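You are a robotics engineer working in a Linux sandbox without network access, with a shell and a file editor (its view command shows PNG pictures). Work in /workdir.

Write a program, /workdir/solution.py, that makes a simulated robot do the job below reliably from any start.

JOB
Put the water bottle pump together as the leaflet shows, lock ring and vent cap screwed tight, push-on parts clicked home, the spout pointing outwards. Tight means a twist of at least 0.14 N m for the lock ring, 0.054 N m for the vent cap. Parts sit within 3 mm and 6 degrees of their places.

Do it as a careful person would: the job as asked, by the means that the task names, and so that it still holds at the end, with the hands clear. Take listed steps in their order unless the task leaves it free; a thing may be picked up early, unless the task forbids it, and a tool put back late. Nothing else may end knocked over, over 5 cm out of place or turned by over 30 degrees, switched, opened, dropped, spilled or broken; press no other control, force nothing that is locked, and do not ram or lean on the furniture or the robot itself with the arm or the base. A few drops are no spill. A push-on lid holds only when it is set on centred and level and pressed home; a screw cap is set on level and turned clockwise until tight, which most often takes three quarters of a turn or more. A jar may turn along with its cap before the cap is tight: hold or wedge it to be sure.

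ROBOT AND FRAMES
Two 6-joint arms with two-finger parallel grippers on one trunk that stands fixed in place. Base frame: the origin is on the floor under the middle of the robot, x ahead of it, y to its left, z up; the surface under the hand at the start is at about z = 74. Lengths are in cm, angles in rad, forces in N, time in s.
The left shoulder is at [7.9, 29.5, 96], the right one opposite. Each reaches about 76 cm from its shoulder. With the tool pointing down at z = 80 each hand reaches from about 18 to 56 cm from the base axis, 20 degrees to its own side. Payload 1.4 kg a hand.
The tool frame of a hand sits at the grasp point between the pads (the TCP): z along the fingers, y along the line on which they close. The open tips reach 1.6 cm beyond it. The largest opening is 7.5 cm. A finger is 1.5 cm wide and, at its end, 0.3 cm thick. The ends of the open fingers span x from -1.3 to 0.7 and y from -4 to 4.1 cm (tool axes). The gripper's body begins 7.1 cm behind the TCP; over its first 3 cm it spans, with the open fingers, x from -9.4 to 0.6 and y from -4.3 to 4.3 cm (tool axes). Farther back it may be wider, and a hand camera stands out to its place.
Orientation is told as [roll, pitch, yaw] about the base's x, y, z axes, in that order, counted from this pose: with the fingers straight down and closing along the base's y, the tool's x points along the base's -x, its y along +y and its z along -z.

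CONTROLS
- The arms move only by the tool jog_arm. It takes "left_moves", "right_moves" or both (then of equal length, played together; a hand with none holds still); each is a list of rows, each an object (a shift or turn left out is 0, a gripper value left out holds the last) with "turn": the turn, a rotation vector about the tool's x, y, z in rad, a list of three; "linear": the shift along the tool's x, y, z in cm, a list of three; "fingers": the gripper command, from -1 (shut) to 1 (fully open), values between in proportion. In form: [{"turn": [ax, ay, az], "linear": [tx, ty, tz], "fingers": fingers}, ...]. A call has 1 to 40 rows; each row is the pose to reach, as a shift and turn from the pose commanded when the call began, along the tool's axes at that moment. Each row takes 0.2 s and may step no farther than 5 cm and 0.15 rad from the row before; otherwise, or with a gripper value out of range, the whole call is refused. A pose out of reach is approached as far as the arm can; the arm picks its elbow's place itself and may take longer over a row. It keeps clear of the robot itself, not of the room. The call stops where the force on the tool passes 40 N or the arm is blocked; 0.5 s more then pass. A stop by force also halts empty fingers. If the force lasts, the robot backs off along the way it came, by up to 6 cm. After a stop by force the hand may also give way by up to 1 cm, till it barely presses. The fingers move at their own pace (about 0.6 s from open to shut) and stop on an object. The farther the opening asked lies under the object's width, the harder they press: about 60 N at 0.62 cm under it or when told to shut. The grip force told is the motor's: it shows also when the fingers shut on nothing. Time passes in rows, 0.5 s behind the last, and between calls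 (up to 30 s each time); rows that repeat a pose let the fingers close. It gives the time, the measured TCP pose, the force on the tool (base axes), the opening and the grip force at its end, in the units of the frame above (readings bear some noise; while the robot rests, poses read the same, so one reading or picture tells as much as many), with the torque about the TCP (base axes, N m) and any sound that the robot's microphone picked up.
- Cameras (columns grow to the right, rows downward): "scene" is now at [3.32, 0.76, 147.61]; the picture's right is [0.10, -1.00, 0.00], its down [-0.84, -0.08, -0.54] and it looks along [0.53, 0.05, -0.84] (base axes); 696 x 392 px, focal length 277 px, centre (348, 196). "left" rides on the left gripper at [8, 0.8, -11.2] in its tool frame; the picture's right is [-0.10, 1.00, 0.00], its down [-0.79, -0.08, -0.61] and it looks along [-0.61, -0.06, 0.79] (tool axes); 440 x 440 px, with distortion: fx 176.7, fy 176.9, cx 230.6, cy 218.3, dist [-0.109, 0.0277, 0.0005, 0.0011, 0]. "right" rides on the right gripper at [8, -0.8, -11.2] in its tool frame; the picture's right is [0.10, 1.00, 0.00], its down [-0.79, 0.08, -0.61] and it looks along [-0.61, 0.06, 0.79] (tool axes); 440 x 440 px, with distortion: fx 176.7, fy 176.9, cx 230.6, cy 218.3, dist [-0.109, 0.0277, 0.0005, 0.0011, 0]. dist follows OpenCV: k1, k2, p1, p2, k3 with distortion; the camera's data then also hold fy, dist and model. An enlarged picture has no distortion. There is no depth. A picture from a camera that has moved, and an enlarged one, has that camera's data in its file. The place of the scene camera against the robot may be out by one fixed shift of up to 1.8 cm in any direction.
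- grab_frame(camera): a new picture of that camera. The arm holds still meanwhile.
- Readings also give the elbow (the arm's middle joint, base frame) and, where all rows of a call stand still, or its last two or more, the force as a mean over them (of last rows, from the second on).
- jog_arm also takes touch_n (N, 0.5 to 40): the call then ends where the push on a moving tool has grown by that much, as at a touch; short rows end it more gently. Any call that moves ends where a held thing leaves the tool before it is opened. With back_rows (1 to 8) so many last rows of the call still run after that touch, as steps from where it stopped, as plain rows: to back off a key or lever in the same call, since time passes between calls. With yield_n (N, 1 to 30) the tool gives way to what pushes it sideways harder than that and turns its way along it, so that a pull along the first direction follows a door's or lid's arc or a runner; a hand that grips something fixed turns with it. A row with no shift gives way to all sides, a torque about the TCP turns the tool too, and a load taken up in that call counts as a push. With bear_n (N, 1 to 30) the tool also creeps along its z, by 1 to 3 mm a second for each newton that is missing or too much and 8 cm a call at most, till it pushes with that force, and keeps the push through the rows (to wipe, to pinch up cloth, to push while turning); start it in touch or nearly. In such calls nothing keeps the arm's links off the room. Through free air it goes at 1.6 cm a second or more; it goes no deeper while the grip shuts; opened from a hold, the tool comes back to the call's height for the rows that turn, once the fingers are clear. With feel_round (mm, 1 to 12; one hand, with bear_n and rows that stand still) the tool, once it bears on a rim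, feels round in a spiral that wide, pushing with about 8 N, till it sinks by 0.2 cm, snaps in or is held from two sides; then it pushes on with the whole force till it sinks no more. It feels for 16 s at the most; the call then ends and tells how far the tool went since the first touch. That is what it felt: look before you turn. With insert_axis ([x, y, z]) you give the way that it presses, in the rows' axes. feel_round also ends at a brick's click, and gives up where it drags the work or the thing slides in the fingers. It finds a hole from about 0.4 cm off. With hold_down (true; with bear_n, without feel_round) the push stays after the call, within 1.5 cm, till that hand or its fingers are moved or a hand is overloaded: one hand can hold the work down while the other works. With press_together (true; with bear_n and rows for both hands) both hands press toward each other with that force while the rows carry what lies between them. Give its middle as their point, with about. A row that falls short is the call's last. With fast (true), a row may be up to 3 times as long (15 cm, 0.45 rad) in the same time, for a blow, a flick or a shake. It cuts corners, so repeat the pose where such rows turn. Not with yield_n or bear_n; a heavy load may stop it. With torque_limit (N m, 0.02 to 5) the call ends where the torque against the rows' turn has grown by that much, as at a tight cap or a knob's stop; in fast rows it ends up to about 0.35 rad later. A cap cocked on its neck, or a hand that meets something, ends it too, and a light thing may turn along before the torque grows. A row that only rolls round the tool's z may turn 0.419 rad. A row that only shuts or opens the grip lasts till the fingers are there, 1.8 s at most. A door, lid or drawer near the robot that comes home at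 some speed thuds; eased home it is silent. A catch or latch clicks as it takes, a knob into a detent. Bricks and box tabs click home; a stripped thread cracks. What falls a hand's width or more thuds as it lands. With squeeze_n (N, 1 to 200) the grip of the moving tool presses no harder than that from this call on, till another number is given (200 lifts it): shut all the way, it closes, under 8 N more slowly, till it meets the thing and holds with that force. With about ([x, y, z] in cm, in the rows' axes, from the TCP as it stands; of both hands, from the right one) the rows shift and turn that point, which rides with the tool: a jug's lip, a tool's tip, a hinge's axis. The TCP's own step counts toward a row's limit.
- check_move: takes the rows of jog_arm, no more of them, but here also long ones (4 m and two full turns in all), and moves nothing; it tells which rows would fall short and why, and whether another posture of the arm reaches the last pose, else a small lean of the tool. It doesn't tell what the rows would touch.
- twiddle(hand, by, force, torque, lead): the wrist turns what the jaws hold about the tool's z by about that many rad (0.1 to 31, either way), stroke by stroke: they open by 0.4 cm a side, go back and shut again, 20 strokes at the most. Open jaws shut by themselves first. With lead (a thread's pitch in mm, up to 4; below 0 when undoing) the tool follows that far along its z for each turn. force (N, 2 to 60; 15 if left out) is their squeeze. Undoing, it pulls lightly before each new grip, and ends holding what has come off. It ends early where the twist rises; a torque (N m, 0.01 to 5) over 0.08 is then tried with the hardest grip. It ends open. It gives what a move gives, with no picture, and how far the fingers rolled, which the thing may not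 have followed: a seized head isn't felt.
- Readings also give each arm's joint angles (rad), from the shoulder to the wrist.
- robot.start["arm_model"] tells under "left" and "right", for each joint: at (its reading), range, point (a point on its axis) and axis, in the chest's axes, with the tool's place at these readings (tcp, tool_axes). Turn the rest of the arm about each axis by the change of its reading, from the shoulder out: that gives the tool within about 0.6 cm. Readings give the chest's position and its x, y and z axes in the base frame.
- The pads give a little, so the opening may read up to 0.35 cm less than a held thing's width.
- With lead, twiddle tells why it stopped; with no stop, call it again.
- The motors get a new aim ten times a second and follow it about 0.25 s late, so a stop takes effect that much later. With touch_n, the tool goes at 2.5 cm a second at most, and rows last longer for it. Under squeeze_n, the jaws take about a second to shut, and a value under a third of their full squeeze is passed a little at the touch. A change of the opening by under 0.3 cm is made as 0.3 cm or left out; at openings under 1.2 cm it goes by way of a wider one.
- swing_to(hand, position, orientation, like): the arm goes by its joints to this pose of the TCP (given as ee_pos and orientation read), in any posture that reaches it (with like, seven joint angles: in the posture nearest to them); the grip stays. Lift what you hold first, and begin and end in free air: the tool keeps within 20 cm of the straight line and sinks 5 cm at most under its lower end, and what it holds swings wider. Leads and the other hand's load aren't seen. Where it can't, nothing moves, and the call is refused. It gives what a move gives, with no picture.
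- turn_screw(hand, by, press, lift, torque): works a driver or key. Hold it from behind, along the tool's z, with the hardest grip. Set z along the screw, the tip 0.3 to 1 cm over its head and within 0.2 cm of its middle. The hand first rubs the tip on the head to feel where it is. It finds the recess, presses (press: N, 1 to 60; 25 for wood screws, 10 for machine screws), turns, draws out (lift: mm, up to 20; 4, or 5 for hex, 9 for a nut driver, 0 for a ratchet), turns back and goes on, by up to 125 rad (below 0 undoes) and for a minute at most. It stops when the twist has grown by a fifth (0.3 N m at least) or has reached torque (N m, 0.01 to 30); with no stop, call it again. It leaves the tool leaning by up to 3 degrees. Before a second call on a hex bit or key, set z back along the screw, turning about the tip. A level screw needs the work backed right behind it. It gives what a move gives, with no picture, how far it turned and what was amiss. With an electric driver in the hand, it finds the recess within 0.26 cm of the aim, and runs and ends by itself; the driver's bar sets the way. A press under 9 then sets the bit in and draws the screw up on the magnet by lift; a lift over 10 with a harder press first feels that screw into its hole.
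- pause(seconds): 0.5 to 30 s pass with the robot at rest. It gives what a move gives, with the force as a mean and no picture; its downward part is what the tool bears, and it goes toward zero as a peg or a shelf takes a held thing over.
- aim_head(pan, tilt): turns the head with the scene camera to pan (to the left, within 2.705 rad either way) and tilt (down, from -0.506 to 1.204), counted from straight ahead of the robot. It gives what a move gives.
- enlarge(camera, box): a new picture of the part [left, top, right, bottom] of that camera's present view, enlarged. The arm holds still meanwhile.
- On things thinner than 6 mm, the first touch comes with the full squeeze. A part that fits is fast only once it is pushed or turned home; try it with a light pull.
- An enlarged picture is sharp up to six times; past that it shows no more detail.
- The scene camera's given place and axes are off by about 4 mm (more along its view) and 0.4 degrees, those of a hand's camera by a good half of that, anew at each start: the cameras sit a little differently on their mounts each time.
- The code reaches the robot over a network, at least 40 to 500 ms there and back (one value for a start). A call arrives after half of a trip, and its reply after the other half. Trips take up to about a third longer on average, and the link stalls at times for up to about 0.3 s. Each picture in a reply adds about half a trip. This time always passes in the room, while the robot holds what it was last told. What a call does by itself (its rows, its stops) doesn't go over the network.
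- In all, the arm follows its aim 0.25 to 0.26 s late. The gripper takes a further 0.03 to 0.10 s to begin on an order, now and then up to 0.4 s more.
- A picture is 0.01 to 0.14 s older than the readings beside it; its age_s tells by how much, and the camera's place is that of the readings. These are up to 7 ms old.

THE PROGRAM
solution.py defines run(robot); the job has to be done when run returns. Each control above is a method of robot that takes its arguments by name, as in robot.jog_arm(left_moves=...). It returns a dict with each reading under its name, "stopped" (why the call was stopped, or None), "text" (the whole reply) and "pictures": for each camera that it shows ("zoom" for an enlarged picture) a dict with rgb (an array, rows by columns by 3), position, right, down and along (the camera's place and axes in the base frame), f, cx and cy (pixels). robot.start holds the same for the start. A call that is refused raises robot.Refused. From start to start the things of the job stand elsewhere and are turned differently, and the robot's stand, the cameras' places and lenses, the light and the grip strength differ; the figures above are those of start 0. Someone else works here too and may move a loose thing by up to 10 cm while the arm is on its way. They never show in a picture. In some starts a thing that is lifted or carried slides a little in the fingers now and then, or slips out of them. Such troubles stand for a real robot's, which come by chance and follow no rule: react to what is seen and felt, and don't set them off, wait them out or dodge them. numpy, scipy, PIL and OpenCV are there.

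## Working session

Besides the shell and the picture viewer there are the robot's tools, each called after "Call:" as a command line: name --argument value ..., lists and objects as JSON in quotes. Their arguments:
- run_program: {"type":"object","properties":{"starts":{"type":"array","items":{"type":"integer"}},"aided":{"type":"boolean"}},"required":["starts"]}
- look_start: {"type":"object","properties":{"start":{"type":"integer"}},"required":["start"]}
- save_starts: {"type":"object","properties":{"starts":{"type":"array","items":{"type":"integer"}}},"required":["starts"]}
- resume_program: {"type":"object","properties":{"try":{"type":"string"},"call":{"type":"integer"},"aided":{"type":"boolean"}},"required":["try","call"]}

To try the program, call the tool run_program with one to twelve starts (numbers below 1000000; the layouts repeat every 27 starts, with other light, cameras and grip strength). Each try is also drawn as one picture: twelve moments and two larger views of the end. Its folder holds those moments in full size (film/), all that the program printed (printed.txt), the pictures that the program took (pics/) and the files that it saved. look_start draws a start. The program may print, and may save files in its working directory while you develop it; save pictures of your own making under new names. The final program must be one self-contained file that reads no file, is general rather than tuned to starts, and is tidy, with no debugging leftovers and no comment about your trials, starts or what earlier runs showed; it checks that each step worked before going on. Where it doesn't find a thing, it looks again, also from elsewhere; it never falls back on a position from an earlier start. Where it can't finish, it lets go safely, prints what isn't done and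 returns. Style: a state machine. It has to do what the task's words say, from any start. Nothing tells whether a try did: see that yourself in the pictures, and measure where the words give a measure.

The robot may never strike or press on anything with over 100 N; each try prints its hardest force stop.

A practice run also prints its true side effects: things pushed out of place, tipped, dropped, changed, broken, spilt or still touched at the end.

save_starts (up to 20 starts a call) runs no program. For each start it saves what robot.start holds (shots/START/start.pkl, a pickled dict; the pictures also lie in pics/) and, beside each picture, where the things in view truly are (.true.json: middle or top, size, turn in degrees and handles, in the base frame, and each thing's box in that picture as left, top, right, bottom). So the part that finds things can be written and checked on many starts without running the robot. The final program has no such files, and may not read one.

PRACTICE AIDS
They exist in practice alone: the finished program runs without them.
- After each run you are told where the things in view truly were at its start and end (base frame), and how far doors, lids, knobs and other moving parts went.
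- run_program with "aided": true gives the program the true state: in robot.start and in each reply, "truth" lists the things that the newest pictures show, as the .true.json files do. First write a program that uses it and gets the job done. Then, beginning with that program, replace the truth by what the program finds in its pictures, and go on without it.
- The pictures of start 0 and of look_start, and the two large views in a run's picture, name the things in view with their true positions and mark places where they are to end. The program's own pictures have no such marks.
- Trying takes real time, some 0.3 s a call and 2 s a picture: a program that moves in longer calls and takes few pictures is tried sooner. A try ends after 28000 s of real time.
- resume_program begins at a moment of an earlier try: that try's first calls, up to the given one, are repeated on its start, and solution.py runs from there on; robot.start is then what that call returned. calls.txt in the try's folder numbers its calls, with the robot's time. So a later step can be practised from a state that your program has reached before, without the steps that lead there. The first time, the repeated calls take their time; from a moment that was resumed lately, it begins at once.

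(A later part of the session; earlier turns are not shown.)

```bash
cd /workdir && ls src exp && wc -l src/*.py && awk 'length>120{print FILENAME":"FNR": "length}' src/*.py && cat mk.sh
```

```text
exp:
bot3.py
common.py
dev.py
e1.py
e10.py
e11.py
e12.py
e13.py
e14.py
e15.py
e16.py
e17.py
e18.py
e19.py
e2.py
e20.py
e21.py
e22.py
e23.py
e3.py
e30.py
e31.py
e32.py
e33.py
e4.py
e5.py
e6.py
e7.py
e8.py
e9.py

src:
a_geometry.py
b_shapes.py
c_parts.py
d_fit.py
e_chain.py
f_belief.py
g_arm.py
h_sight.py
i_plan.py
j_hands.py
k_bench.py
l_fit.py
m_job.py
   104 src/a_geometry.py
   161 src/b_shapes.py
   145 src/c_parts.py
   141 src/d_fit.py
    65 src/e_chain.py
   145 src/f_belief.py
   343 src/g_arm.py
   386 src/h_sight.py
   155 src/i_plan.py
   223 src/j_hands.py
   345 src/k_bench.py
   282 src/l_fit.py
   180 src/m_job.py
  2675 total
src/g_arm.py:99: 127
src/g_arm.py:156: 122
src/g_arm.py:327: 122
src/h_sight.py:12: 121
src/h_sight.py:67: 124
src/h_sight.py:137: 121
src/h_sight.py:249: 121
src/h_sight.py:306: 127
src/h_sight.py:310: 127
src/j_hands.py:89: 123
src/k_bench.py:19: 122
src/k_bench.py:140: 122
src/k_bench.py:209: 122
src/k_bench.py:235: 122
src/k_bench.py:302: 122
src/k_bench.py:327: 130
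src/l_fit.py:23: 121
src/l_fit.py:139: 121
src/l_fit.py:245: 121
#!/bin/bash
# usage: mk.sh experiment.py  -> solution.py = src + experiment
cat src/*.py "$@" > solution.py; python -m py_compile solution.py
```

```bash
cd /workdir && cat src/a_geometry.py src/b_shapes.py src/c_parts.py
```

```text
import contextlib
import itertools
import re

import cv2
import numpy as np
from scipy import ndimage
from scipy.spatial import ConvexHull
from scipy.spatial.distance import cdist
from scipy.spatial.transform import Rotation

# ---------------------------------------------------------------- geometry
# Lengths are in cm and angles in rad. A pose is a 4 x 4 matrix.

EX, EY, EZ = np.eye(3)
DOWN = np.diag([-1.0, 1.0, -1.0])      # tool axes with the fingers straight down
TABLE = 74.0


def norm(v):
    return float(np.sqrt(np.dot(v, v)))


def unit(v):
    return np.asarray(v, float) / max(norm(v), 1e-12)


def cross(a, b):
    return np.array([a[1] * b[2] - a[2] * b[1], a[2] * b[0] - a[0] * b[2], a[0] * b[1] - a[1] * b[0]])


def rot(v):
    """The rotation matrix of a rotation vector."""
    return cv2.Rodrigues(np.array(v, float))[0]


def rotvec(R):
    s = 0.5 * np.array([R[2, 1] - R[1, 2], R[0, 2] - R[2, 0], R[1, 0] - R[0, 1]])
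    c = 0.5 * (R[0, 0] + R[1, 1] + R[2, 2] - 1)
    if c < -0.9:
        return Rotation.from_matrix(R[:3, :3]).as_rotvec()
    return unit(s) * np.arctan2(norm(s), c)


def swing(a, b):
    """The shortest rotation that takes direction a to direction b."""
    c = cross(a, b)
    return rot(unit(c) * np.arctan2(norm(c), np.dot(a, b)))


def pose(t=(0, 0, 0), R=None):
    T = np.eye(4)
    T[:3, 3] = t
    if R is not None:
        T[:3, :3] = R
    return T


def inv(T):
    return pose(-T[:3, :3].T @ T[:3, 3], T[:3, :3].T)


def apply(T, points):
    return np.asarray(points, float) @ T[:3, :3].T + T[:3, 3]


def nudged(T, d):
    """T shifted by d[:3] and turned about its own origin by d[3:], both in the outer frame."""
    return pose(T[:3, 3] + d[:3], rot(d[3:]) @ T[:3, :3])


def gap(A, B):
    """The shift and turn that take pose B to pose A."""
    return np.r_[A[:3, 3] - B[:3, 3], rotvec(A[:3, :3] @ B[:3, :3].T)]


def lifted(T, height):
    return pose(T[:3, 3] + height * EZ, T[:3, :3])


def heading(angle):
    return np.array([np.cos(angle), np.sin(angle), 0.0])


def azimuth(v):
    return float(np.arctan2(v[1], v[0]))


def wrap(angle):
    return (angle + np.pi) % (2 * np.pi) - np.pi


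def angle_between(a, b):
    return float(np.arctan2(norm(cross(a, b)), np.dot(a, b)))


def tool_axes(yaw, lean=0.0):
    """Tool axes turned by yaw about the vertical, the fingertips then leant away from the camera's side."""
    return rot(heading(yaw - np.pi / 2) * lean) @ rot(EZ * yaw) @ DOWN


def tool_yaw(T):
    return azimuth(T[:3, 1]) - np.pi / 2


# ---------------------------------------------------------------- shapes

class Turned:
    """A solid of revolution. The profile (r, z, weight) runs with the material on its left;
    the weight tells how far the circle through that corner is trusted as an edge."""

    def __init__(self, profile, frame=None, outline=1.0, solid=True):
        p = np.array(profile, float)
        self.r, self.z, self.weight = p.T
        self.frame = np.eye(4) if frame is None else frame
        self.outline, self.solid = outline, solid
        d = np.diff(p[:, :2], axis=0)
        self.length = np.hypot(*d.T)
        self.normal = np.c_[d[:, 1], -d[:, 0]] / self.length[:, None]
        n = np.r_[self.normal[:1], self.normal] + np.r_[self.normal, self.normal[-1:]]
        self.corner_normal = n / np.hypot(*n.T)[:, None]

    def edges(self, eye, step):
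        """Rows of point, tangent, outward normal and weight for the edges as seen from eye."""
        c = apply(inv(self.frame), eye)
        rows = []
        for r, z, w, (nr, nz) in zip(self.r, self.z, self.weight, self.corner_normal):
            if w > 0:
                a = np.linspace(0, 2 * np.pi, max(12, int(2 * np.pi * r / step)), endpoint=False)
                co, si, one = np.cos(a), np.sin(a), np.ones_like(a)
                rows.append(np.c_[r * co, r * si, z * one, -si, co, 0 * one, nr * co, nr * si, nz * one, w * one])
        for i, (nr, nz) in enumerate(self.normal):
            if self.outline == 0 or nr < 0.3 or self.length[i] < 0.3:
                continue
            k = (self.r[i] - nz * (c[2] - self.z[i]) / nr) / max(np.hypot(c[0], c[1]), 1e-6)
            if abs(k) < 0.97:
                count = max(1, int(self.length[i] / step))
                s = (np.arange(count)[:, None] + 0.5) / count
                for a in azimuth(c) + np.arccos(k) * np.array([1, -1]):
                    out = heading(a)
                    p0, p1 = (self.r[j] * out + self.z[j] * EZ for j in (i, i + 1))
                    rest = np.r_[unit(p1 - p0), nr * out + nz * EZ, self.outline]
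                    rows.append(np.c_[p0 + s * (p1 - p0), np.tile(rest, (count, 1))])
        rows = np.vstack(rows) if rows else np.zeros((0, 10))
        R = self.frame[:3, :3]
        return np.c_[apply(self.frame, rows[:, :3]), rows[:, 3:6] @ R.T, rows[:, 6:9] @ R.T, rows[:, 9]]

    def hides(self, points, eye):
        if not self.solid:
            return np.zeros(len(points), bool)
        back = inv(self.frame)
        p = apply(back, points)
        d = apply(back, eye) - p
        x, y, z, dx, dy, dz = (v[:, None] for v in (*p.T, *d.T))
        r0, r1, z0, z1 = self.r[:-1], self.r[1:], self.z[:-1], self.z[1:]
        flat = abs(z1 - z0) < 1e-6
        with np.errstate(all="ignore"):
            t = (z0[flat] - z) / dz
            r = np.hypot(x + t * dx, y + t * dy)
            hit = ((t > 0) & (t < 1) & ((r - r0[flat]) * (r - r1[flat]) <= 0)).any(1)
            r0, r1, z0, z1 = r0[~flat], r1[~flat], z0[~flat], z1[~flat]
            slope = (r1 - r0) / (z1 - z0)
            m, dm = r0 + slope * (z - z0), slope * dz
            a, b, c = dx * dx + dy * dy - dm * dm, x * dx + y * dy - m * dm, x * x + y * y - m * m
            root = np.sqrt(b * b - a * c)
            for t in ((-b - root) / a, (-b + root) / a):
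                h = z + t * dz
                hit |= ((t > 0) & (t < 1) & ((h - z0) * (h - z1) <= 0)).any(1)
        return hit


class Hull:
    """A convex solid that only hides what lies behind it."""

    def __init__(self, corners):
        self.planes = np.unique(ConvexHull(corners).equations.round(6), axis=0)

    def edges(self, eye, step):
        return np.zeros((0, 10))

    def hides(self, points, eye):
        a = points @ self.planes[:, :3].T + self.planes[:, 3]
        b = self.planes[:, :3] @ eye + self.planes[:, 3]
        with np.errstate(all="ignore"):
            t = a / (a - b)
        enter = np.where((a > 0) & (b <= 0), t, 0).max(1)
        leave = np.where((a <= 0) & (b > 0), t, 1).min(1)
        return (enter < leave) & ~((a > 0) & (b > 0)).any(1)


class Wire:
    """Edges along a chain of points; it hides nothing."""

    def __init__(self, points):
        self.points = np.array(points, float)

    def edges(self, eye, step):
        rows = []
        for a, b in zip(self.points, self.points[1:]):
            count = max(1, int(norm(b - a) / step))
            s = (np.arange(count)[:, None] + 0.5) / count
            rows.append(np.c_[a + s * (b - a), np.tile(np.r_[unit(b - a), unit(eye - a), 1], (count, 1))])
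        return np.vstack(rows)

    def hides(self, points, eye):
        return np.zeros(len(points), bool)


class Ball:
    def __init__(self, centre, radius):
        self.centre, self.radius = np.array(centre, float), radius

    def edges(self, eye, step):
        d = eye - self.centre
        R, k = swing(EZ, unit(d)), self.radius / norm(d)
        a = np.linspace(0, 2 * np.pi, max(24, int(2 * np.pi * self.radius / step)), endpoint=False)
        co, si, one = np.cos(a), np.sin(a), np.ones_like(a)
        n = np.c_[co * np.sqrt(1 - k * k), si * np.sqrt(1 - k * k), k * one] @ R.T
        return np.c_[self.centre + self.radius * n, np.c_[-si, co, 0 * one] @ R.T, n, one]

    def hides(self, points, eye):
        d, m = eye - points, self.centre - points
        t = np.clip((m * d).sum(1) / (d * d).sum(1), 0, 1)
        return np.linalg.norm(m - t[:, None] * d, axis=1) < self.radius


class Beads:
    """Spheres (x, y, z, radius) that only hide what lies behind them."""

    def __init__(self, beads):
        self.beads = beads

    def hides(self, points, eye):
        d, m = points - eye, self.beads[:, :3] - eye
        length, along = (d * d).sum(1)[:, None], d @ m.T
        t = np.clip(along / length, 0, 1)
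        return ((m * m).sum(1) - 2 * t * along + t * t * length < self.beads[:, 3] ** 2).any(1)


def rod(a, b, radius):
    """The outline of a rounded edge from a to b."""
    a, b = np.array(a, float), np.array(b, float)
    return Turned([(radius, 0, 0), (radius, norm(b - a), 0)], pose(a, swing(EZ, unit(b - a))), solid=False)


def rounded_bar(x0, x1, half, z0, z1, radius):
    """A bar along x with rounded edges, open at x0."""
    x, y, zs = x1 - np.sign(x1) * radius, half - radius, (z0 + radius, z1 - radius)
    rods = [rod((x0, s * y, z), (x, s * y, z), radius) for s in (-1, 1) for z in zs]
    rods += [rod((x, -y, z), (x, y, z), radius) for z in zs]
    rods += [rod((x, s * y, zs[0]), (x, s * y, zs[1]), radius) for s in (-1, 1)]
    corners = np.array([(u, s * y, z) for u in (x0, x) for s in (-1, 1) for z in zs])
    return rods + [Hull(np.vstack([corners + s * radius * e for e in np.eye(3) for s in (-1, 1)]))]


def hidden(things, points, eye):
    """Which points lie behind any of the things, each given as (shape, pose)."""
    out = np.zeros(len(points), bool)
    for shape, T in things:
        back = inv(T)
        p, c = apply(back, points), apply(back, eye)
        for piece in shape:
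            out |= piece.hides(p, c)
    return out



# ---------------------------------------------------------------- the parts of the pump
# A part's frame has its origin in the middle of its foot and z up as it sits in the pump.
# The body's x runs along its outlet arm, the spout's x along its tube.

OUTLET, VENT = 5.03, -4.83
DISH_FLOOR = 0.4
NECK, PUMP_TOP = 5.79, 12.0     # the heights of the body's rim and of the bellows' stem
BELLOWS_TOP = 6.0               # the height of the bellows' shoulder
LIP, LIP_RADIUS = 1.55, 1.91    # the height and the inner radius of the lock ring's lip
TUBE = 2.02 * EZ        # where the spout's tube meets its axis
TIPPED = rot(EY * np.pi / 2)


class Kind:
    """What is known of a part beforehand.

    colour: log(red / green) and log(blue / green), less those of the table top.
    bulk: upright cylinders (x, foot, top, radius) that enclose it.
    width, hold, squeeze: the grip's width, the height of the TCP over its foot, and the grip's force.
    play: how much wider the fingers open to go round it.
    seat: its place in the body's frame. entry: the height over that at which it first engages.
    facing: the hand's yaws in the body's frame that keep clear of the pump, each with its leeway.
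    brace: the end of the pump (1 outlet, -1 vent) that the other hand holds meanwhile; lean keeps clear of that hand.
    thread: how far it sinks while it is screwed on.
    lying: its other resting poses.
    """

    def __init__(self, name, colour, shape, bulk, width, hold, squeeze=30, play=1.8, seat=(0, 0, 0), entry=0.0,
                 facing=((0, np.pi),), brace=0, lean=0.0, thread=0.0, lying=(), round_=True):
        self.name, self.colour, self.shape, self.bulk = name, np.array(colour), shape, np.array(bulk, float)
        self.width, self.hold, self.squeeze, self.seat, self.entry = width, hold, squeeze, pose(seat), entry
        self.facing, self.brace, self.lean, self.thread = facing, brace, lean, thread
        self.play, self.lying, self.round = play, list(lying), round_
        rim = np.array([heading(a) for a in np.arange(12) * np.pi / 6])
        self.skin = np.vstack([r * rim + (x, 0, z) for x, z0, z1, r in bulk
                               for z in np.linspace(z0, z1, 2 + int((z1 - z0) / 1.5))])
        self.middle = (self.skin.min(0) + self.skin.max(0)) / 2
        self.radius = np.linalg.norm(self.skin - self.middle, axis=1).max()
        self.height, self.across = self.skin[:, 2].max(), np.ptp(self.skin[:, 1])

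    def allows(self, yaw):
        return any(abs(wrap(yaw - middle)) <= leeway for middle, leeway in self.facing)


def on_side(height, slope=0.0):
    return pose(height * EZ, rot(EY * slope) @ TIPPED)


def on_head(height):
    return pose(height * EZ, DOWN)


BODY = Kind(
    "pump body", (-0.165, 0.115),
    [Turned([(0, 0, 0), (3.42, 0, .5), (3.22, 2.57, 1), (2.47, 3.39, .6), (2.47, 5.68, .5), (2.4, 5.79, .5),
             (2.16, 5.79, .3), (2.09, 5.67, .7), (2.09, 3.96, .7), (.84, 3.96, .7), (.84, 5.39, 1), (.69, 5.39, .6),
             (.44, 5.08, 1), (.44, 3, 0), (0, 3, 0)]),
     Turned([(.46, 3.37, .4), (.46, 4.59, .5), (.32, 4.8, .5), (0, 4.8, 0)], pose(OUTLET * EX)),
     Turned([(.36, 3.16, .2), (.36, 4.2, .2), (.28, 4.32, .4), (0, 4.32, 0)], pose(VENT * EX), outline=0.3),
     *rounded_bar(2, 5.9, .88, 1.39, 3.37, .3), *rounded_bar(-2, -5.59, .77, 1.78, 3.16, .3)],
    [(0, 0, 2.9, 3.4), (0, 2.9, 5.8, 2.47), (3.9, 1.4, 3.4, .9), (OUTLET, 1.4, 3.4, 1), (OUTLET, 3.4, 4.8, .46),
     (-3.8, 1.8, 3.2, .8), (VENT, 1.8, 3.2, .9), (VENT, 3.2, 4.4, .4)],
    width=4.9, hold=5.6, facing=((0, 0.3), (np.pi, 0.3)), round_=False)
SEAL = Kind(
    "seal ring", (0.55, -0.05),
    [Turned([(1.2, 0, 0), (1.9, 0, .2), (2, .1, .5), (2, .7, .8), (1.9, .8, .4), (1.2, .8, .4), (1.1, .7, .8),
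             (1.1, .1, .6), (1.2, 0, 0)])],
    [(0, 0, .8, 2)], width=4.0, hold=1.85, squeeze=3, seat=(0, 0, 4.0), entry=1.6)
BALL = Kind(
    "valve ball", (-0.55, -0.08), [Ball((0, 0, .8), .8)],
    [(0, 0, 1.6, .8)], width=1.6, hold=2.05, squeeze=12, play=1.2, seat=(0, 0, 5.01))
DISH = Kind(
    "dish", (-0.17, 0.11),
    [Turned([(0, 0, 0), (1.9, 0, 0), (2.7, .92, .7), (2.6, 1.05, .7), (0, DISH_FLOOR, 0)], outline=0)],
    [(0, 0, 1.05, 2.7)], width=5.4, hold=2.0)
CAGE = Kind(
    "valve cage", (-0.02, -0.57),
    [Turned([(.9, 0, 0), (1.29, 0, .6), (1.29, .8, .4), (1.2, .81, 0), (1.2, 2.19, 0), (1.29, 2.2, .4),
             (1.29, 2.5, .3), (1.2, 2.6, .8), (0, 2.6, 0)])],
    [(0, 0, 2.6, 1.3)], width=2.58, hold=3.1, seat=(0, 0, 4.85), entry=0.6, lying=[on_side(1.29), on_head(2.6)])
BELLOWS = Kind(
    "bellows", (-0.28, 0.225),
    [Turned([(0, 0, 0), (2.01, 0, .5), (2.01, .96, 1), (1.3, .97, 0),
             *[corner for i in range(6) for corner in ((1.3, 1.13 + .81 * i, 0), (1.86, 1.535 + .81 * i, .6))],
             (1.59, 5.99, .5), (.9, 6.2, .6), (.9, 7, .8), (.72, 7.2, .6), (0, 7.2, 0)])],
    [(0, 0, 1, 2.02), (0, 1, 6, 1.86), (0, 6, 7.2, .9)],
    width=3.7, hold=3.7, squeeze=12, seat=(0, 0, 4.8), entry=2.3, lying=[on_side(2.03, 0.035)])
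RING = Kind(
    "lock ring", (0.11, 0.52),
    [Turned([(2.5, 0, 0), (2.9, 0, .5), (2.9, 1.78, 0), (2.835, 1.88, 1), (1.91, 1.88, 1), (1.91, 1.55, .5),
             (2.5, 1.54, 0), (2.5, 0, 0)], outline=0.6)],
    [(0, 0, 1.9, 2.9)], width=5.8, hold=2.15, squeeze=60, seat=(0, 0, 4.36), entry=4.3,
    brace=1, thread=0.9, lying=[on_side(2.9), on_head(1.88)])
CAP = Kind(
    "vent cap", (0.23, -0.37),
    [Turned([(0, 0, 0), (1.1, 0, .5), (1.1, 1.5, 0), (1.05, 1.6, 1), (0, 1.6, 0)], outline=0.6)],
    [(0, 0, 1.6, 1.1)], width=2.2, hold=2.05, seat=(VENT, 0, 3.2), entry=1.0,
    facing=((np.pi, 0.55),), brace=1, lean=-0.2, thread=0.4, lying=[on_side(1.1), on_head(1.6)])
PIPE = Kind(
    "riser pipe", (-0.17, 0.12),
    [Turned([(0, 1.4, 0), (.49, 1.39, 0), (.49, .1, .4), (.6, 0, .5), (.955, 0, 1), (.955, 1.6, .6), (.705, 1.8, .8),
             (.705, 4.8, .8), (.465, 4.81, .3), (.465, 5.8, .4), (.31, 6, .6), (0, 6, 0)])],
    [(0, 0, 1.7, .96), (0, 1.7, 4.8, .71), (0, 4.8, 6, .47)],
    width=1.41, hold=4.9, seat=(OUTLET, 0, 3.38), entry=1.25, facing=((0, 0.7),), brace=-1,
    lying=[on_side(1.08, 0.078)])
SPOUT = Kind(
    "spout", (-0.45, 0.42),
    [Turned([(0, 1.4, 0), (.48, 1.39, 0), (.48, .15, .3), (.62, 0, .5), (.955, 0, 1), (.955, 2.62, .6),
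             (.71, 2.82, .5), (0, 2.82, 0)]),
     Turned([(.5, 0, 0), (.5, 6.05, 0)], pose(TUBE, TIPPED)),
     Turned([(0, 0, 0), (.52, 0, 1), (.61, 2.38, .3), (.44, 2.64, .5), (0, 2.64, 0)], pose(6.05 * EX))],
    [(0, 0, 2.82, .96), (1.7, 1.5, 2.5, .5), (3, 1.5, 2.5, .5), (4.4, 1.5, 2.5, .5), (6.05, 0, 2.64, .6)],
    width=1.91, hold=2.3, seat=(OUTLET, 0, 8.18), entry=1.05, brace=-1, lean=0.14, round_=False,
    lying=[pose(0.955 * EZ, rot(EY * 0.057) @ rot(EX * s * np.pi / 2)) for s in (1, -1)])
TOP = Kind(
    "press top", (-0.62, 0.485),
    [Turned([(0, 0, 0), (2.6, 0, .6), (2.6, 1.5, 1), (2.1, 1.95, .6), (.85, 1.95, 1), (.68, 1.95, 1), (.28, 1.95, 1),
             (0, 1.95, 0)])],
    [(0, 0, 1.95, 2.6)], width=5.2, hold=1.9, seat=(0, 0, 11.0), entry=0.85,
    facing=((0, 0.8), (np.pi, 0.8)), lying=[on_side(2.6), on_head(1.95)])
STEPS = [SEAL, BALL, CAGE, BELLOWS, RING, CAP, PIPE, SPOUT, TOP]


# ---------------------------------------------------------------- the hand, in its tool frame

OPENING = 7.5
TIP = 1.6
FINGER = np.array([(1.45, -0.55, 0.3), (0.4, -1.5, 0.48), (-1.25, -2.8, 0.76), (-3, -5.2, 1.4), (-4.4, -7.5, 1.95),
                   (-5.4, -9.4, 2.35), (-6.5, -9.4, 2.35)])     # z, far edge in x, thickness
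FINGER_EDGE = 0.7                                               # the edge on the camera's side
FINGERTIPS = [Wire([(-2.74, s * 3.8, -1.23), (-.52, s * 3.75, 1.37), (.64, s * 3.75, 1.37), (.64, s * 4.01, 1.37),
                    (.64, s * 4.49, -1.25), (.64, s * 5.17, -3.2)]) for s in (-1, 1)]
FINGER_HULLS = {s: [Hull([(x, s * y, z + 0.05) for z, far, thick in rows for x in (far - 0.07, FINGER_EDGE + 0.03)
                          for y in (-0.05, thick + 0.07)]) for rows in (FINGER[:3], FINGER[2:])] for s in (-1, 1)}
PALM = [Hull([(x, y, z) for x in (-9.4, 0.7) for y in (-4.2, 4.2) for z in (-8.5, -6.1)])]
FINGER_BEADS = np.array([(x, t / 2, min(z + 0.15, TIP - t / 2), t / 2) for z, far, t in FINGER[:-1]
                         for x in np.linspace(far + t / 2, FINGER_EDGE - t / 2, 2 + int(-far / 1.3))])
HAND_BEADS = np.array([*[(x, y, -7.4, 1.3) for x in (-8.2, -5.7, -3.2, -0.6) for y in (-3, 0, 3)],
                       (-4.4, 0, -10.5, 3.2), (-4.4, 0, -13.5, 3.2), (-8.2, 0, -9.5, 1.5), (-4.4, 0, -16.6, 4.2),
                       (1, 0, -11, 0.7), (3, 0, -11, 0.7), (5, 0, -11, 0.7)])
PLATE_CORNER = np.array([17.3, 44, 86.2])       # of the plate that carries the arms, in the base frame
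PLATE = [Hull([PLATE_CORNER * (x, y, 1) - z * EZ for x in (-1, 1) for y in (-1, 1) for z in (0, 3)])]
BULKY_BEADS = len(HAND_BEADS) + 10      # those of the hand, its camera and the arm's links
```

```bash
cd /workdir && cat src/d_fit.py src/e_chain.py src/f_belief.py
```

```text
# ---------------------------------------------------------------- fitting shapes to pictures

def camera_frame(picture):
    axes = np.array([picture["right"], picture["down"], picture["along"]], float).T
    return pose(picture["position"], Rotation.from_matrix(axes).as_matrix())


class View:
    """An undistorted picture with its camera."""

    def __init__(self, picture):
        self.frame = self.told = camera_frame(picture)
        self.f, self.centre = float(picture["f"]), np.array([picture["cx"], picture["cy"]], float) - 0.5
        self.rgb = np.ascontiguousarray(picture["rgb"])
        self.size = np.array(self.rgb.shape[1::-1])
        r, g, b = cv2.split(cv2.GaussianBlur(self.rgb.astype(np.float32), (0, 0), 0.8))
        self.planes = cv2.merge([(r + g + b) / 3, 1.2 * (r - g), 1.2 * (b - g)])

    @property
    def eye(self):
        return self.frame[:3, 3]

    def project(self, points):
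        c = apply(inv(self.frame), points)
        return self.centre + self.f * c[..., :2] / np.maximum(c[..., 2:], 1e-3)

    def ray(self, pixel):
        return self.frame[:3, :3] @ unit(np.r_[(np.asarray(pixel) - self.centre) / self.f, 1])

    def on_plane(self, pixel, z):
        d = self.ray(pixel)
        return self.eye + d * (z - self.eye[2]) / min(d[2], -1e-3)

    def inside(self, pixels, margin=2):
        return ((pixels > margin) & (pixels < self.size - 1 - margin)).all(-1)

    def sample(self, image, pixels):
        return cv2.remap(image, pixels.astype(np.float32), None, cv2.INTER_LINEAR, borderMode=cv2.BORDER_REPLICATE)


class Outline:
    """The visible edges of some things in a view, and how they move with the first thing's pose."""

    def __init__(self, view, things, screens=(), spacing=5.0):
        origin = things[0][1][:3, 3]
        step = spacing * norm(view.eye - origin) / view.f
        rows = []
        for shape, T in things:
            e = np.vstack([piece.edges(apply(inv(T), view.eye), step) for piece in shape])
            R = T[:3, :3]
            rows.append(np.c_[apply(T, e[:, :3]), e[:, 3:6] @ R.T, e[:, 6:9] @ R.T, e[:, 9]])
        e = np.vstack(rows)
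        e = e[view.inside(view.project(e[:, :3]))]
        e = e[~hidden([*things, *screens], e[:, :3] + 0.025 * e[:, 6:9], view.eye)]
        self.points, self.weight = e[:, :3], e[:, 9]
        self.pixels = view.project(self.points)
        t = view.project(self.points + 0.01 * e[:, 3:6]) - self.pixels
        self.along = t / np.maximum(np.linalg.norm(t, axis=1, keepdims=True), 1e-9)
        self.across = np.c_[self.along[:, 1], -self.along[:, 0]]
        depth = apply(inv(view.frame), self.points)[:, 2:]
        g = np.c_[view.f * self.across, -((self.pixels - view.centre) * self.across).sum(1)] / depth
        g = g @ view.frame[:3, :3].T
        self.jacobian = np.c_[g, np.cross(self.points - origin, g)]

    def find_edges(self, view, reach, keep=5):
        """For each point, the offsets across the outline of the clearest edges, and their clearness."""
        s = np.arange(-reach - 2, reach + 3)
        line = self.pixels[:, None] + s[None, :, None] * self.across[:, None]
        profile = sum(view.sample(view.planes, line + k * self.along[:, None]) for k in (-1.5, 0, 1.5)) / 3
        g = np.linalg.norm(profile[:, 2:] - profile[:, :-2], axis=2) / 2
        left, mid, right = g[:, :-2], g[:, 1:-1], g[:, 2:]
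        contrast = mid / (0.02 * profile[:, 2:-2, 0] + 1.2)
        clear = np.where((mid > left) & (mid >= right), contrast ** 2 / (1 + contrast ** 2), 0)
        clear *= np.sqrt(mid / (ndimage.maximum_filter1d(g, 9, axis=1)[:, 1:-1] + 1e-6))
        offset = s[2:-2] + 0.5 * (right - left) / np.maximum(2 * mid - left - right, 1e-6)
        best = np.argsort(-clear, axis=1)[:, :keep]
        return np.take_along_axis(np.clip(offset, -reach, reach), best, 1), np.take_along_axis(clear, best, 1)


class Fit:
    """A fitted pose, the share of the outline that lies on edges, and the pose's information matrix."""

    def __init__(self, T, score, count, info):
        self.T, self.score, self.count, self.info = T, score, count, info


def spread(shift, tilt, turn=None, axis=EZ):
    """The information matrix of a pose known to within a shift, a tilt of the axis and a turn about it."""
    info = np.zeros((6, 6))
    info[:3, :3] = np.diag(np.ones(3) / np.square(shift))
    along = np.outer(axis, axis)
    info[3:, 3:] = (np.eye(3) - along) / tilt ** 2 + along / (tilt if turn is None else turn) ** 2
    return info


def refine(view, things, T, prior, screens=(), blurs=(5, 2.5, 1.3, 0.9), expected=None):
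    """Fits things, given as (shape, pose in the first one's frame), to the picture's edges from pose T."""
    expected = T if expected is None else expected
    fit = Fit(T, 0.0, 0, np.zeros((6, 6)))
    for blur in blurs:
        line = Outline(view, [(shape, T @ at) for shape, at in things], screens)
        if len(line.points) < 10:
            return Fit(T, 0.0, 0, np.zeros((6, 6)))
        offset, clear = line.find_edges(view, int(2.5 * blur) + 2)
        J, d, off = line.jacobian, np.zeros(6), gap(T, expected)
        for sigma in blur * np.array([1.2, 1, 1, 0.8, 0.8, 0.7, 0.7]):
            miss = offset - (J @ d)[:, None]
            p = clear * np.exp(-0.5 * (miss / sigma) ** 2)
            total = p.sum(1) + 1e-9
            w = line.weight * total / (total + 0.25) / (4 * sigma ** 2)
            info = J.T @ (w[:, None] * J)
            d += np.linalg.solve(info + prior, J.T @ (w * (p * miss).sum(1) / total) - prior @ (off + d))
        T = nudged(T, d)
        near = (clear * np.exp(-0.5 * ((offset - (J @ d)[:, None]) / 1.2) ** 2)).max(1)
        fit = Fit(T, float(near @ line.weight / line.weight.sum()), len(near), info)
    return fit


def slide(view, things, T, reach, screens=(), count=3):
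    """The poses within reach of T, across the line of sight, at which the outline meets most edges."""
    line = Outline(view, [(shape, T @ at) for shape, at in things], screens)
    if len(line.points) < 10:
        return []
    if not hasattr(view, "directed"):
        small = cv2.GaussianBlur(view.planes, (0, 0), 1.0)
        gx, gy = (cv2.Sobel(small, cv2.CV_32F, *o, ksize=1) / 2 for o in ((1, 0), (0, 1)))
        level = (0.02 * small[..., 0] + 1.2) ** 2
        xx, xy, yy = ((a * b).sum(2) / level for a, b in ((gx, gx), (gx, gy), (gy, gy)))
        view.directed = [cv2.GaussianBlur(m / (1 + xx + yy), (0, 0), 1.5)[::2, ::2] for m in (xx - yy, 2 * xy)]
    depth = apply(inv(view.frame), T[:3, 3])[2]
    n = int(np.clip(reach * view.f / depth / 2, 2, 100))
    a, b = (np.pad(m, n) for m in view.directed)
    total = np.zeros((2 * n + 1, 2 * n + 1), np.float32)
    for (u, v), (nx, ny), w in zip((line.pixels / 2).round().astype(int), line.across, line.weight):
        window = np.s_[v:v + 2 * n + 1, u:u + 2 * n + 1]
        total += w * (nx * nx - ny * ny) * a[window] + w * 2 * nx * ny * b[window]
    peaks = np.argwhere(total == ndimage.maximum_filter(total, 7))
    peaks = peaks[np.argsort(-total[tuple(peaks.T)])][:count]
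    return [nudged(T, np.r_[view.frame[:3, :2] @ (2.0 * (p[::-1] - n)) * depth / view.f, 0, 0, 0]) for p in peaks]



# ---------------------------------------------------------------- kinematics

REAL_JOINTS = [0, 1, 3, 4, 5, 6]


class Chain:
    """An arm as the robot describes it: a turret, three parallel joints, a wrist and a roll."""

    def __init__(self, start, side):
        model = start["arm_model"][side]
        chest = pose(start["chest position"], np.array(start["chest axes"]).T)
        self.low, self.high = np.array(model["range"])[REAL_JOINTS].T
        self.points = apply(chest, np.array(model["point"])[REAL_JOINTS])
        self.axes = np.array([unit(chest[:3, :3] @ model["axis"][j]) for j in REAL_JOINTS])
        self.tool = chest @ pose(model["tcp"], Rotation.from_matrix(np.array(model["tool_axes"]).T).as_matrix())
        self.tool, self.points, self.axes = self.unfold(-np.array(model["at"])[REAL_JOINTS])
        self.wrist = self.points[4] + self.axes[4] * ((self.points[5] - self.points[4]) @ self.axes[4])
        self.wrist_in_tool = apply(inv(self.tool), self.wrist)
        self.links = np.diff([complex(p[2], p[0]) for p in (*self.points[1:4], self.wrist)])

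    def unfold(self, q):
        """The tool's pose, and a point on each joint's axis with its direction."""
        R, t, points, axes = np.eye(3), np.zeros(3), [], []
        for p, a, angle in zip(self.points, self.axes, q):
            points.append(R @ p + t)
            axes.append(R @ a)
            R = R @ rot(a * angle)
            t = points[-1] - R @ p
        return pose(t, R) @ self.tool, np.array(points), np.array(axes)

    def forward(self, q):
        return self.unfold(q)[0]

    def jacobian(self, q, point):
        """How the joints shift and turn a point that rides with the tool."""
        _, points, axes = self.unfold(q)
        return np.vstack([np.cross(axes, point - points).T, axes.T])

    def inverse(self, T):
        """The joint angles for a tool pose, elbow up and ranges unchecked; None beyond the arm's length."""
        base, (upper, fore, last) = self.points[0], self.links
        w = apply(T, self.wrist_in_tool) - base
        turret = azimuth(w)
        R = rot(-turret * EZ) @ T[:3, :3]
        pitch = np.arctan2(R[0, 2], R[2, 2])
        bend = np.arccos(np.clip(R[:, 2] @ self.tool[:3, 2], -1, 1))
        roll = rotvec(rot(-bend * self.axes[4]) @ rot(-pitch * EY) @ R @ self.tool[:3, :3].T) @ self.axes[5]
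        shoulder = self.points[1] - base
        d = complex(w[2] - shoulder[2], np.hypot(w[0], w[1]) - shoulder[0]) - last * np.exp(1j * pitch)
        c = (abs(d) ** 2 - abs(upper) ** 2 - abs(fore) ** 2) / (2 * abs(upper) * abs(fore))
        if abs(c) > 1:
            return None
        elbow = np.arccos(c) - np.angle(fore / upper)
        lift = np.angle(d / (upper + fore * np.exp(1j * elbow)))
        return np.array([turret * self.axes[0, 2], lift, elbow, wrap(pitch - lift - elbow), bend, roll])

    def bend(self, q):
        """How far the elbow is from being straight; a nearly straight arm can't be set finely."""
        return q[2] + np.angle(self.links[1] / self.links[0])

    def room(self, q):
        """How far the joints are from their ends."""
        return min((q - self.low).min(), (self.high - q).min(), self.bend(q) / 2)


# ---------------------------------------------------------------- what is believed about the scene

def lever(origin, point):
    """How a shift and a turn about origin appear at point."""
    x, y, z = point - origin
    A = np.eye(6)
    A[:3, 3:] = [[0, z, -y], [-z, 0, x], [y, -x, 0]]
    return A


def twice(R):
    A = np.zeros((6, 6))
    A[:3, :3] = A[3:, 3:] = R
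    return A


def variance(*sigmas):
    return np.diag(np.square(np.hstack(sigmas)))


class Belief:
    """A Kalman filter over the errors of the arms, the scene camera and the parts' poses.

    Each owner of errors has correct(step), and terms(point), which tells how they move that point."""

    def __init__(self):
        self.slots, self.cov = {}, np.zeros((0, 0))

    def start(self, owner, cov):
        if owner not in self.slots:
            self.slots[owner] = np.arange(len(cov)) + len(self.cov)
            self.cov = np.pad(self.cov, (0, len(cov)))
        self.fade(owner, np.zeros(len(cov)), cov)

    def fade(self, owner, keep, noise):
        slot = self.slots[owner]
        self.cov[slot] *= keep[:, None]
        self.cov[:, slot] *= keep
        self.cov[np.ix_(slot, slot)] += noise

    def rows(self, thing, against, point):
        """How all errors show in the pose of one thing against another."""
        H = np.zeros((6, len(self.cov)))
        for sign, source in ((1, thing), (-1, against)):
            for owner, block in source.terms(point):
                H[:, self.slots[owner]] += sign * block
        return H

    def update(self, H, info, pull):
        """Takes in a measurement, given by its information matrix and that times its residual."""
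        PH = self.cov @ H.T
        gain = PH @ np.linalg.inv(np.eye(6) + info @ H @ PH)
        step = gain @ pull
        self.cov -= gain @ info @ PH.T
        self.cov = (self.cov + self.cov.T) / 2
        for owner, slot in self.slots.items():
            owner.correct(step[slot])


class Part:
    """A part and its pose: on the table, or in the frame of the hand or the body that carries it."""

    def __init__(self, kind, belief):
        self.kind, self.belief = kind, belief
        self.local, self.parent, self.fitted = None, None, []

    @property
    def pose(self):
        return self.local if self.parent is None else self.parent.pose @ self.local

    @property
    def known(self):
        return self.local is not None and getattr(self.parent, "known", True)

    @property
    def loose(self):
        """Whether it stands about, on the table or on the pump, neither carried nor counted as fitted."""
        on_part = isinstance(self.parent, Part) and self.parent.loose and self not in self.parent.fitted
        return self.local is not None and (self.parent is None or on_part)

    @property
    def middle(self):
        return apply(self.pose, self.kind.middle)

    @property
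    def upright(self):
        return self.pose[2, 2] > 0.97

    def put(self, T, parent, cov):
        self.attach(T if parent is None else inv(parent.pose) @ T, parent, cov)

    def attach(self, local, parent, cov):
        self.forget()
        self.parent, self.local = parent, local
        self.belief.start(self, cov)

    def forget(self):
        if isinstance(self.parent, Part) and self in self.parent.fitted:
            self.parent.fitted.remove(self)
        self.parent = self.local = None

    def rest(self, T, within=0.3):
        """Stands or lies on the table at about T."""
        exact = 0.003 if abs(T[2, 2]) > 0.97 else 0.02
        self.put(T, None, variance(within, within, 3 * exact + 0.02, exact, exact, min(within / 5, 0.3)))

    def loosen(self, cov):
        self.belief.fade(self, np.ones(6), cov)

    def correct(self, step):
        if self.local is not None:
            if self.kind is BALL:       # only its middle matters
                step = np.r_[step[:3] + cross(step[3:], self.local[:3, :3] @ BALL.middle), 0, 0, 0]
            self.local = nudged(self.local, step)

    def terms(self, point):
        block = lever(self.pose[:3, 3], point)
        if self.parent is None:
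            return [(self, block)]
        return [(self, block @ twice(self.parent.pose[:3, :3])), *self.parent.terms(point)]

    def members(self):
        """Its kind and the kinds of the parts fitted to it, with their poses in its frame."""
        return [(self.kind, np.eye(4))] + [(part.kind, part.local) for part in self.fitted]

    def bears(self, kind):
        return any(part.kind is kind for part in self.fitted)

    def shapes(self):
        return [(kind.shape, at) for kind, at in self.members()]

    def skin(self):
        return np.vstack([apply(at, kind.skin) for kind, at in self.members()])

    def columns(self):
        """Upright columns (x, y, radius, top) that cover it."""
        T = self.pose
        if not self.upright:
            p = apply(T, self.skin())
            return np.c_[p[:, :2], np.full(len(p), 0.2), p[:, 2]]
        tops = np.vstack([np.c_[apply(T @ at, np.c_[k.bulk[:, 0], 0 * k.bulk[:, 0], k.bulk[:, 2]]), k.bulk[:, 3]]
                          for k, at in self.members()])
        return tops[:, [0, 1, 3, 2]]
```

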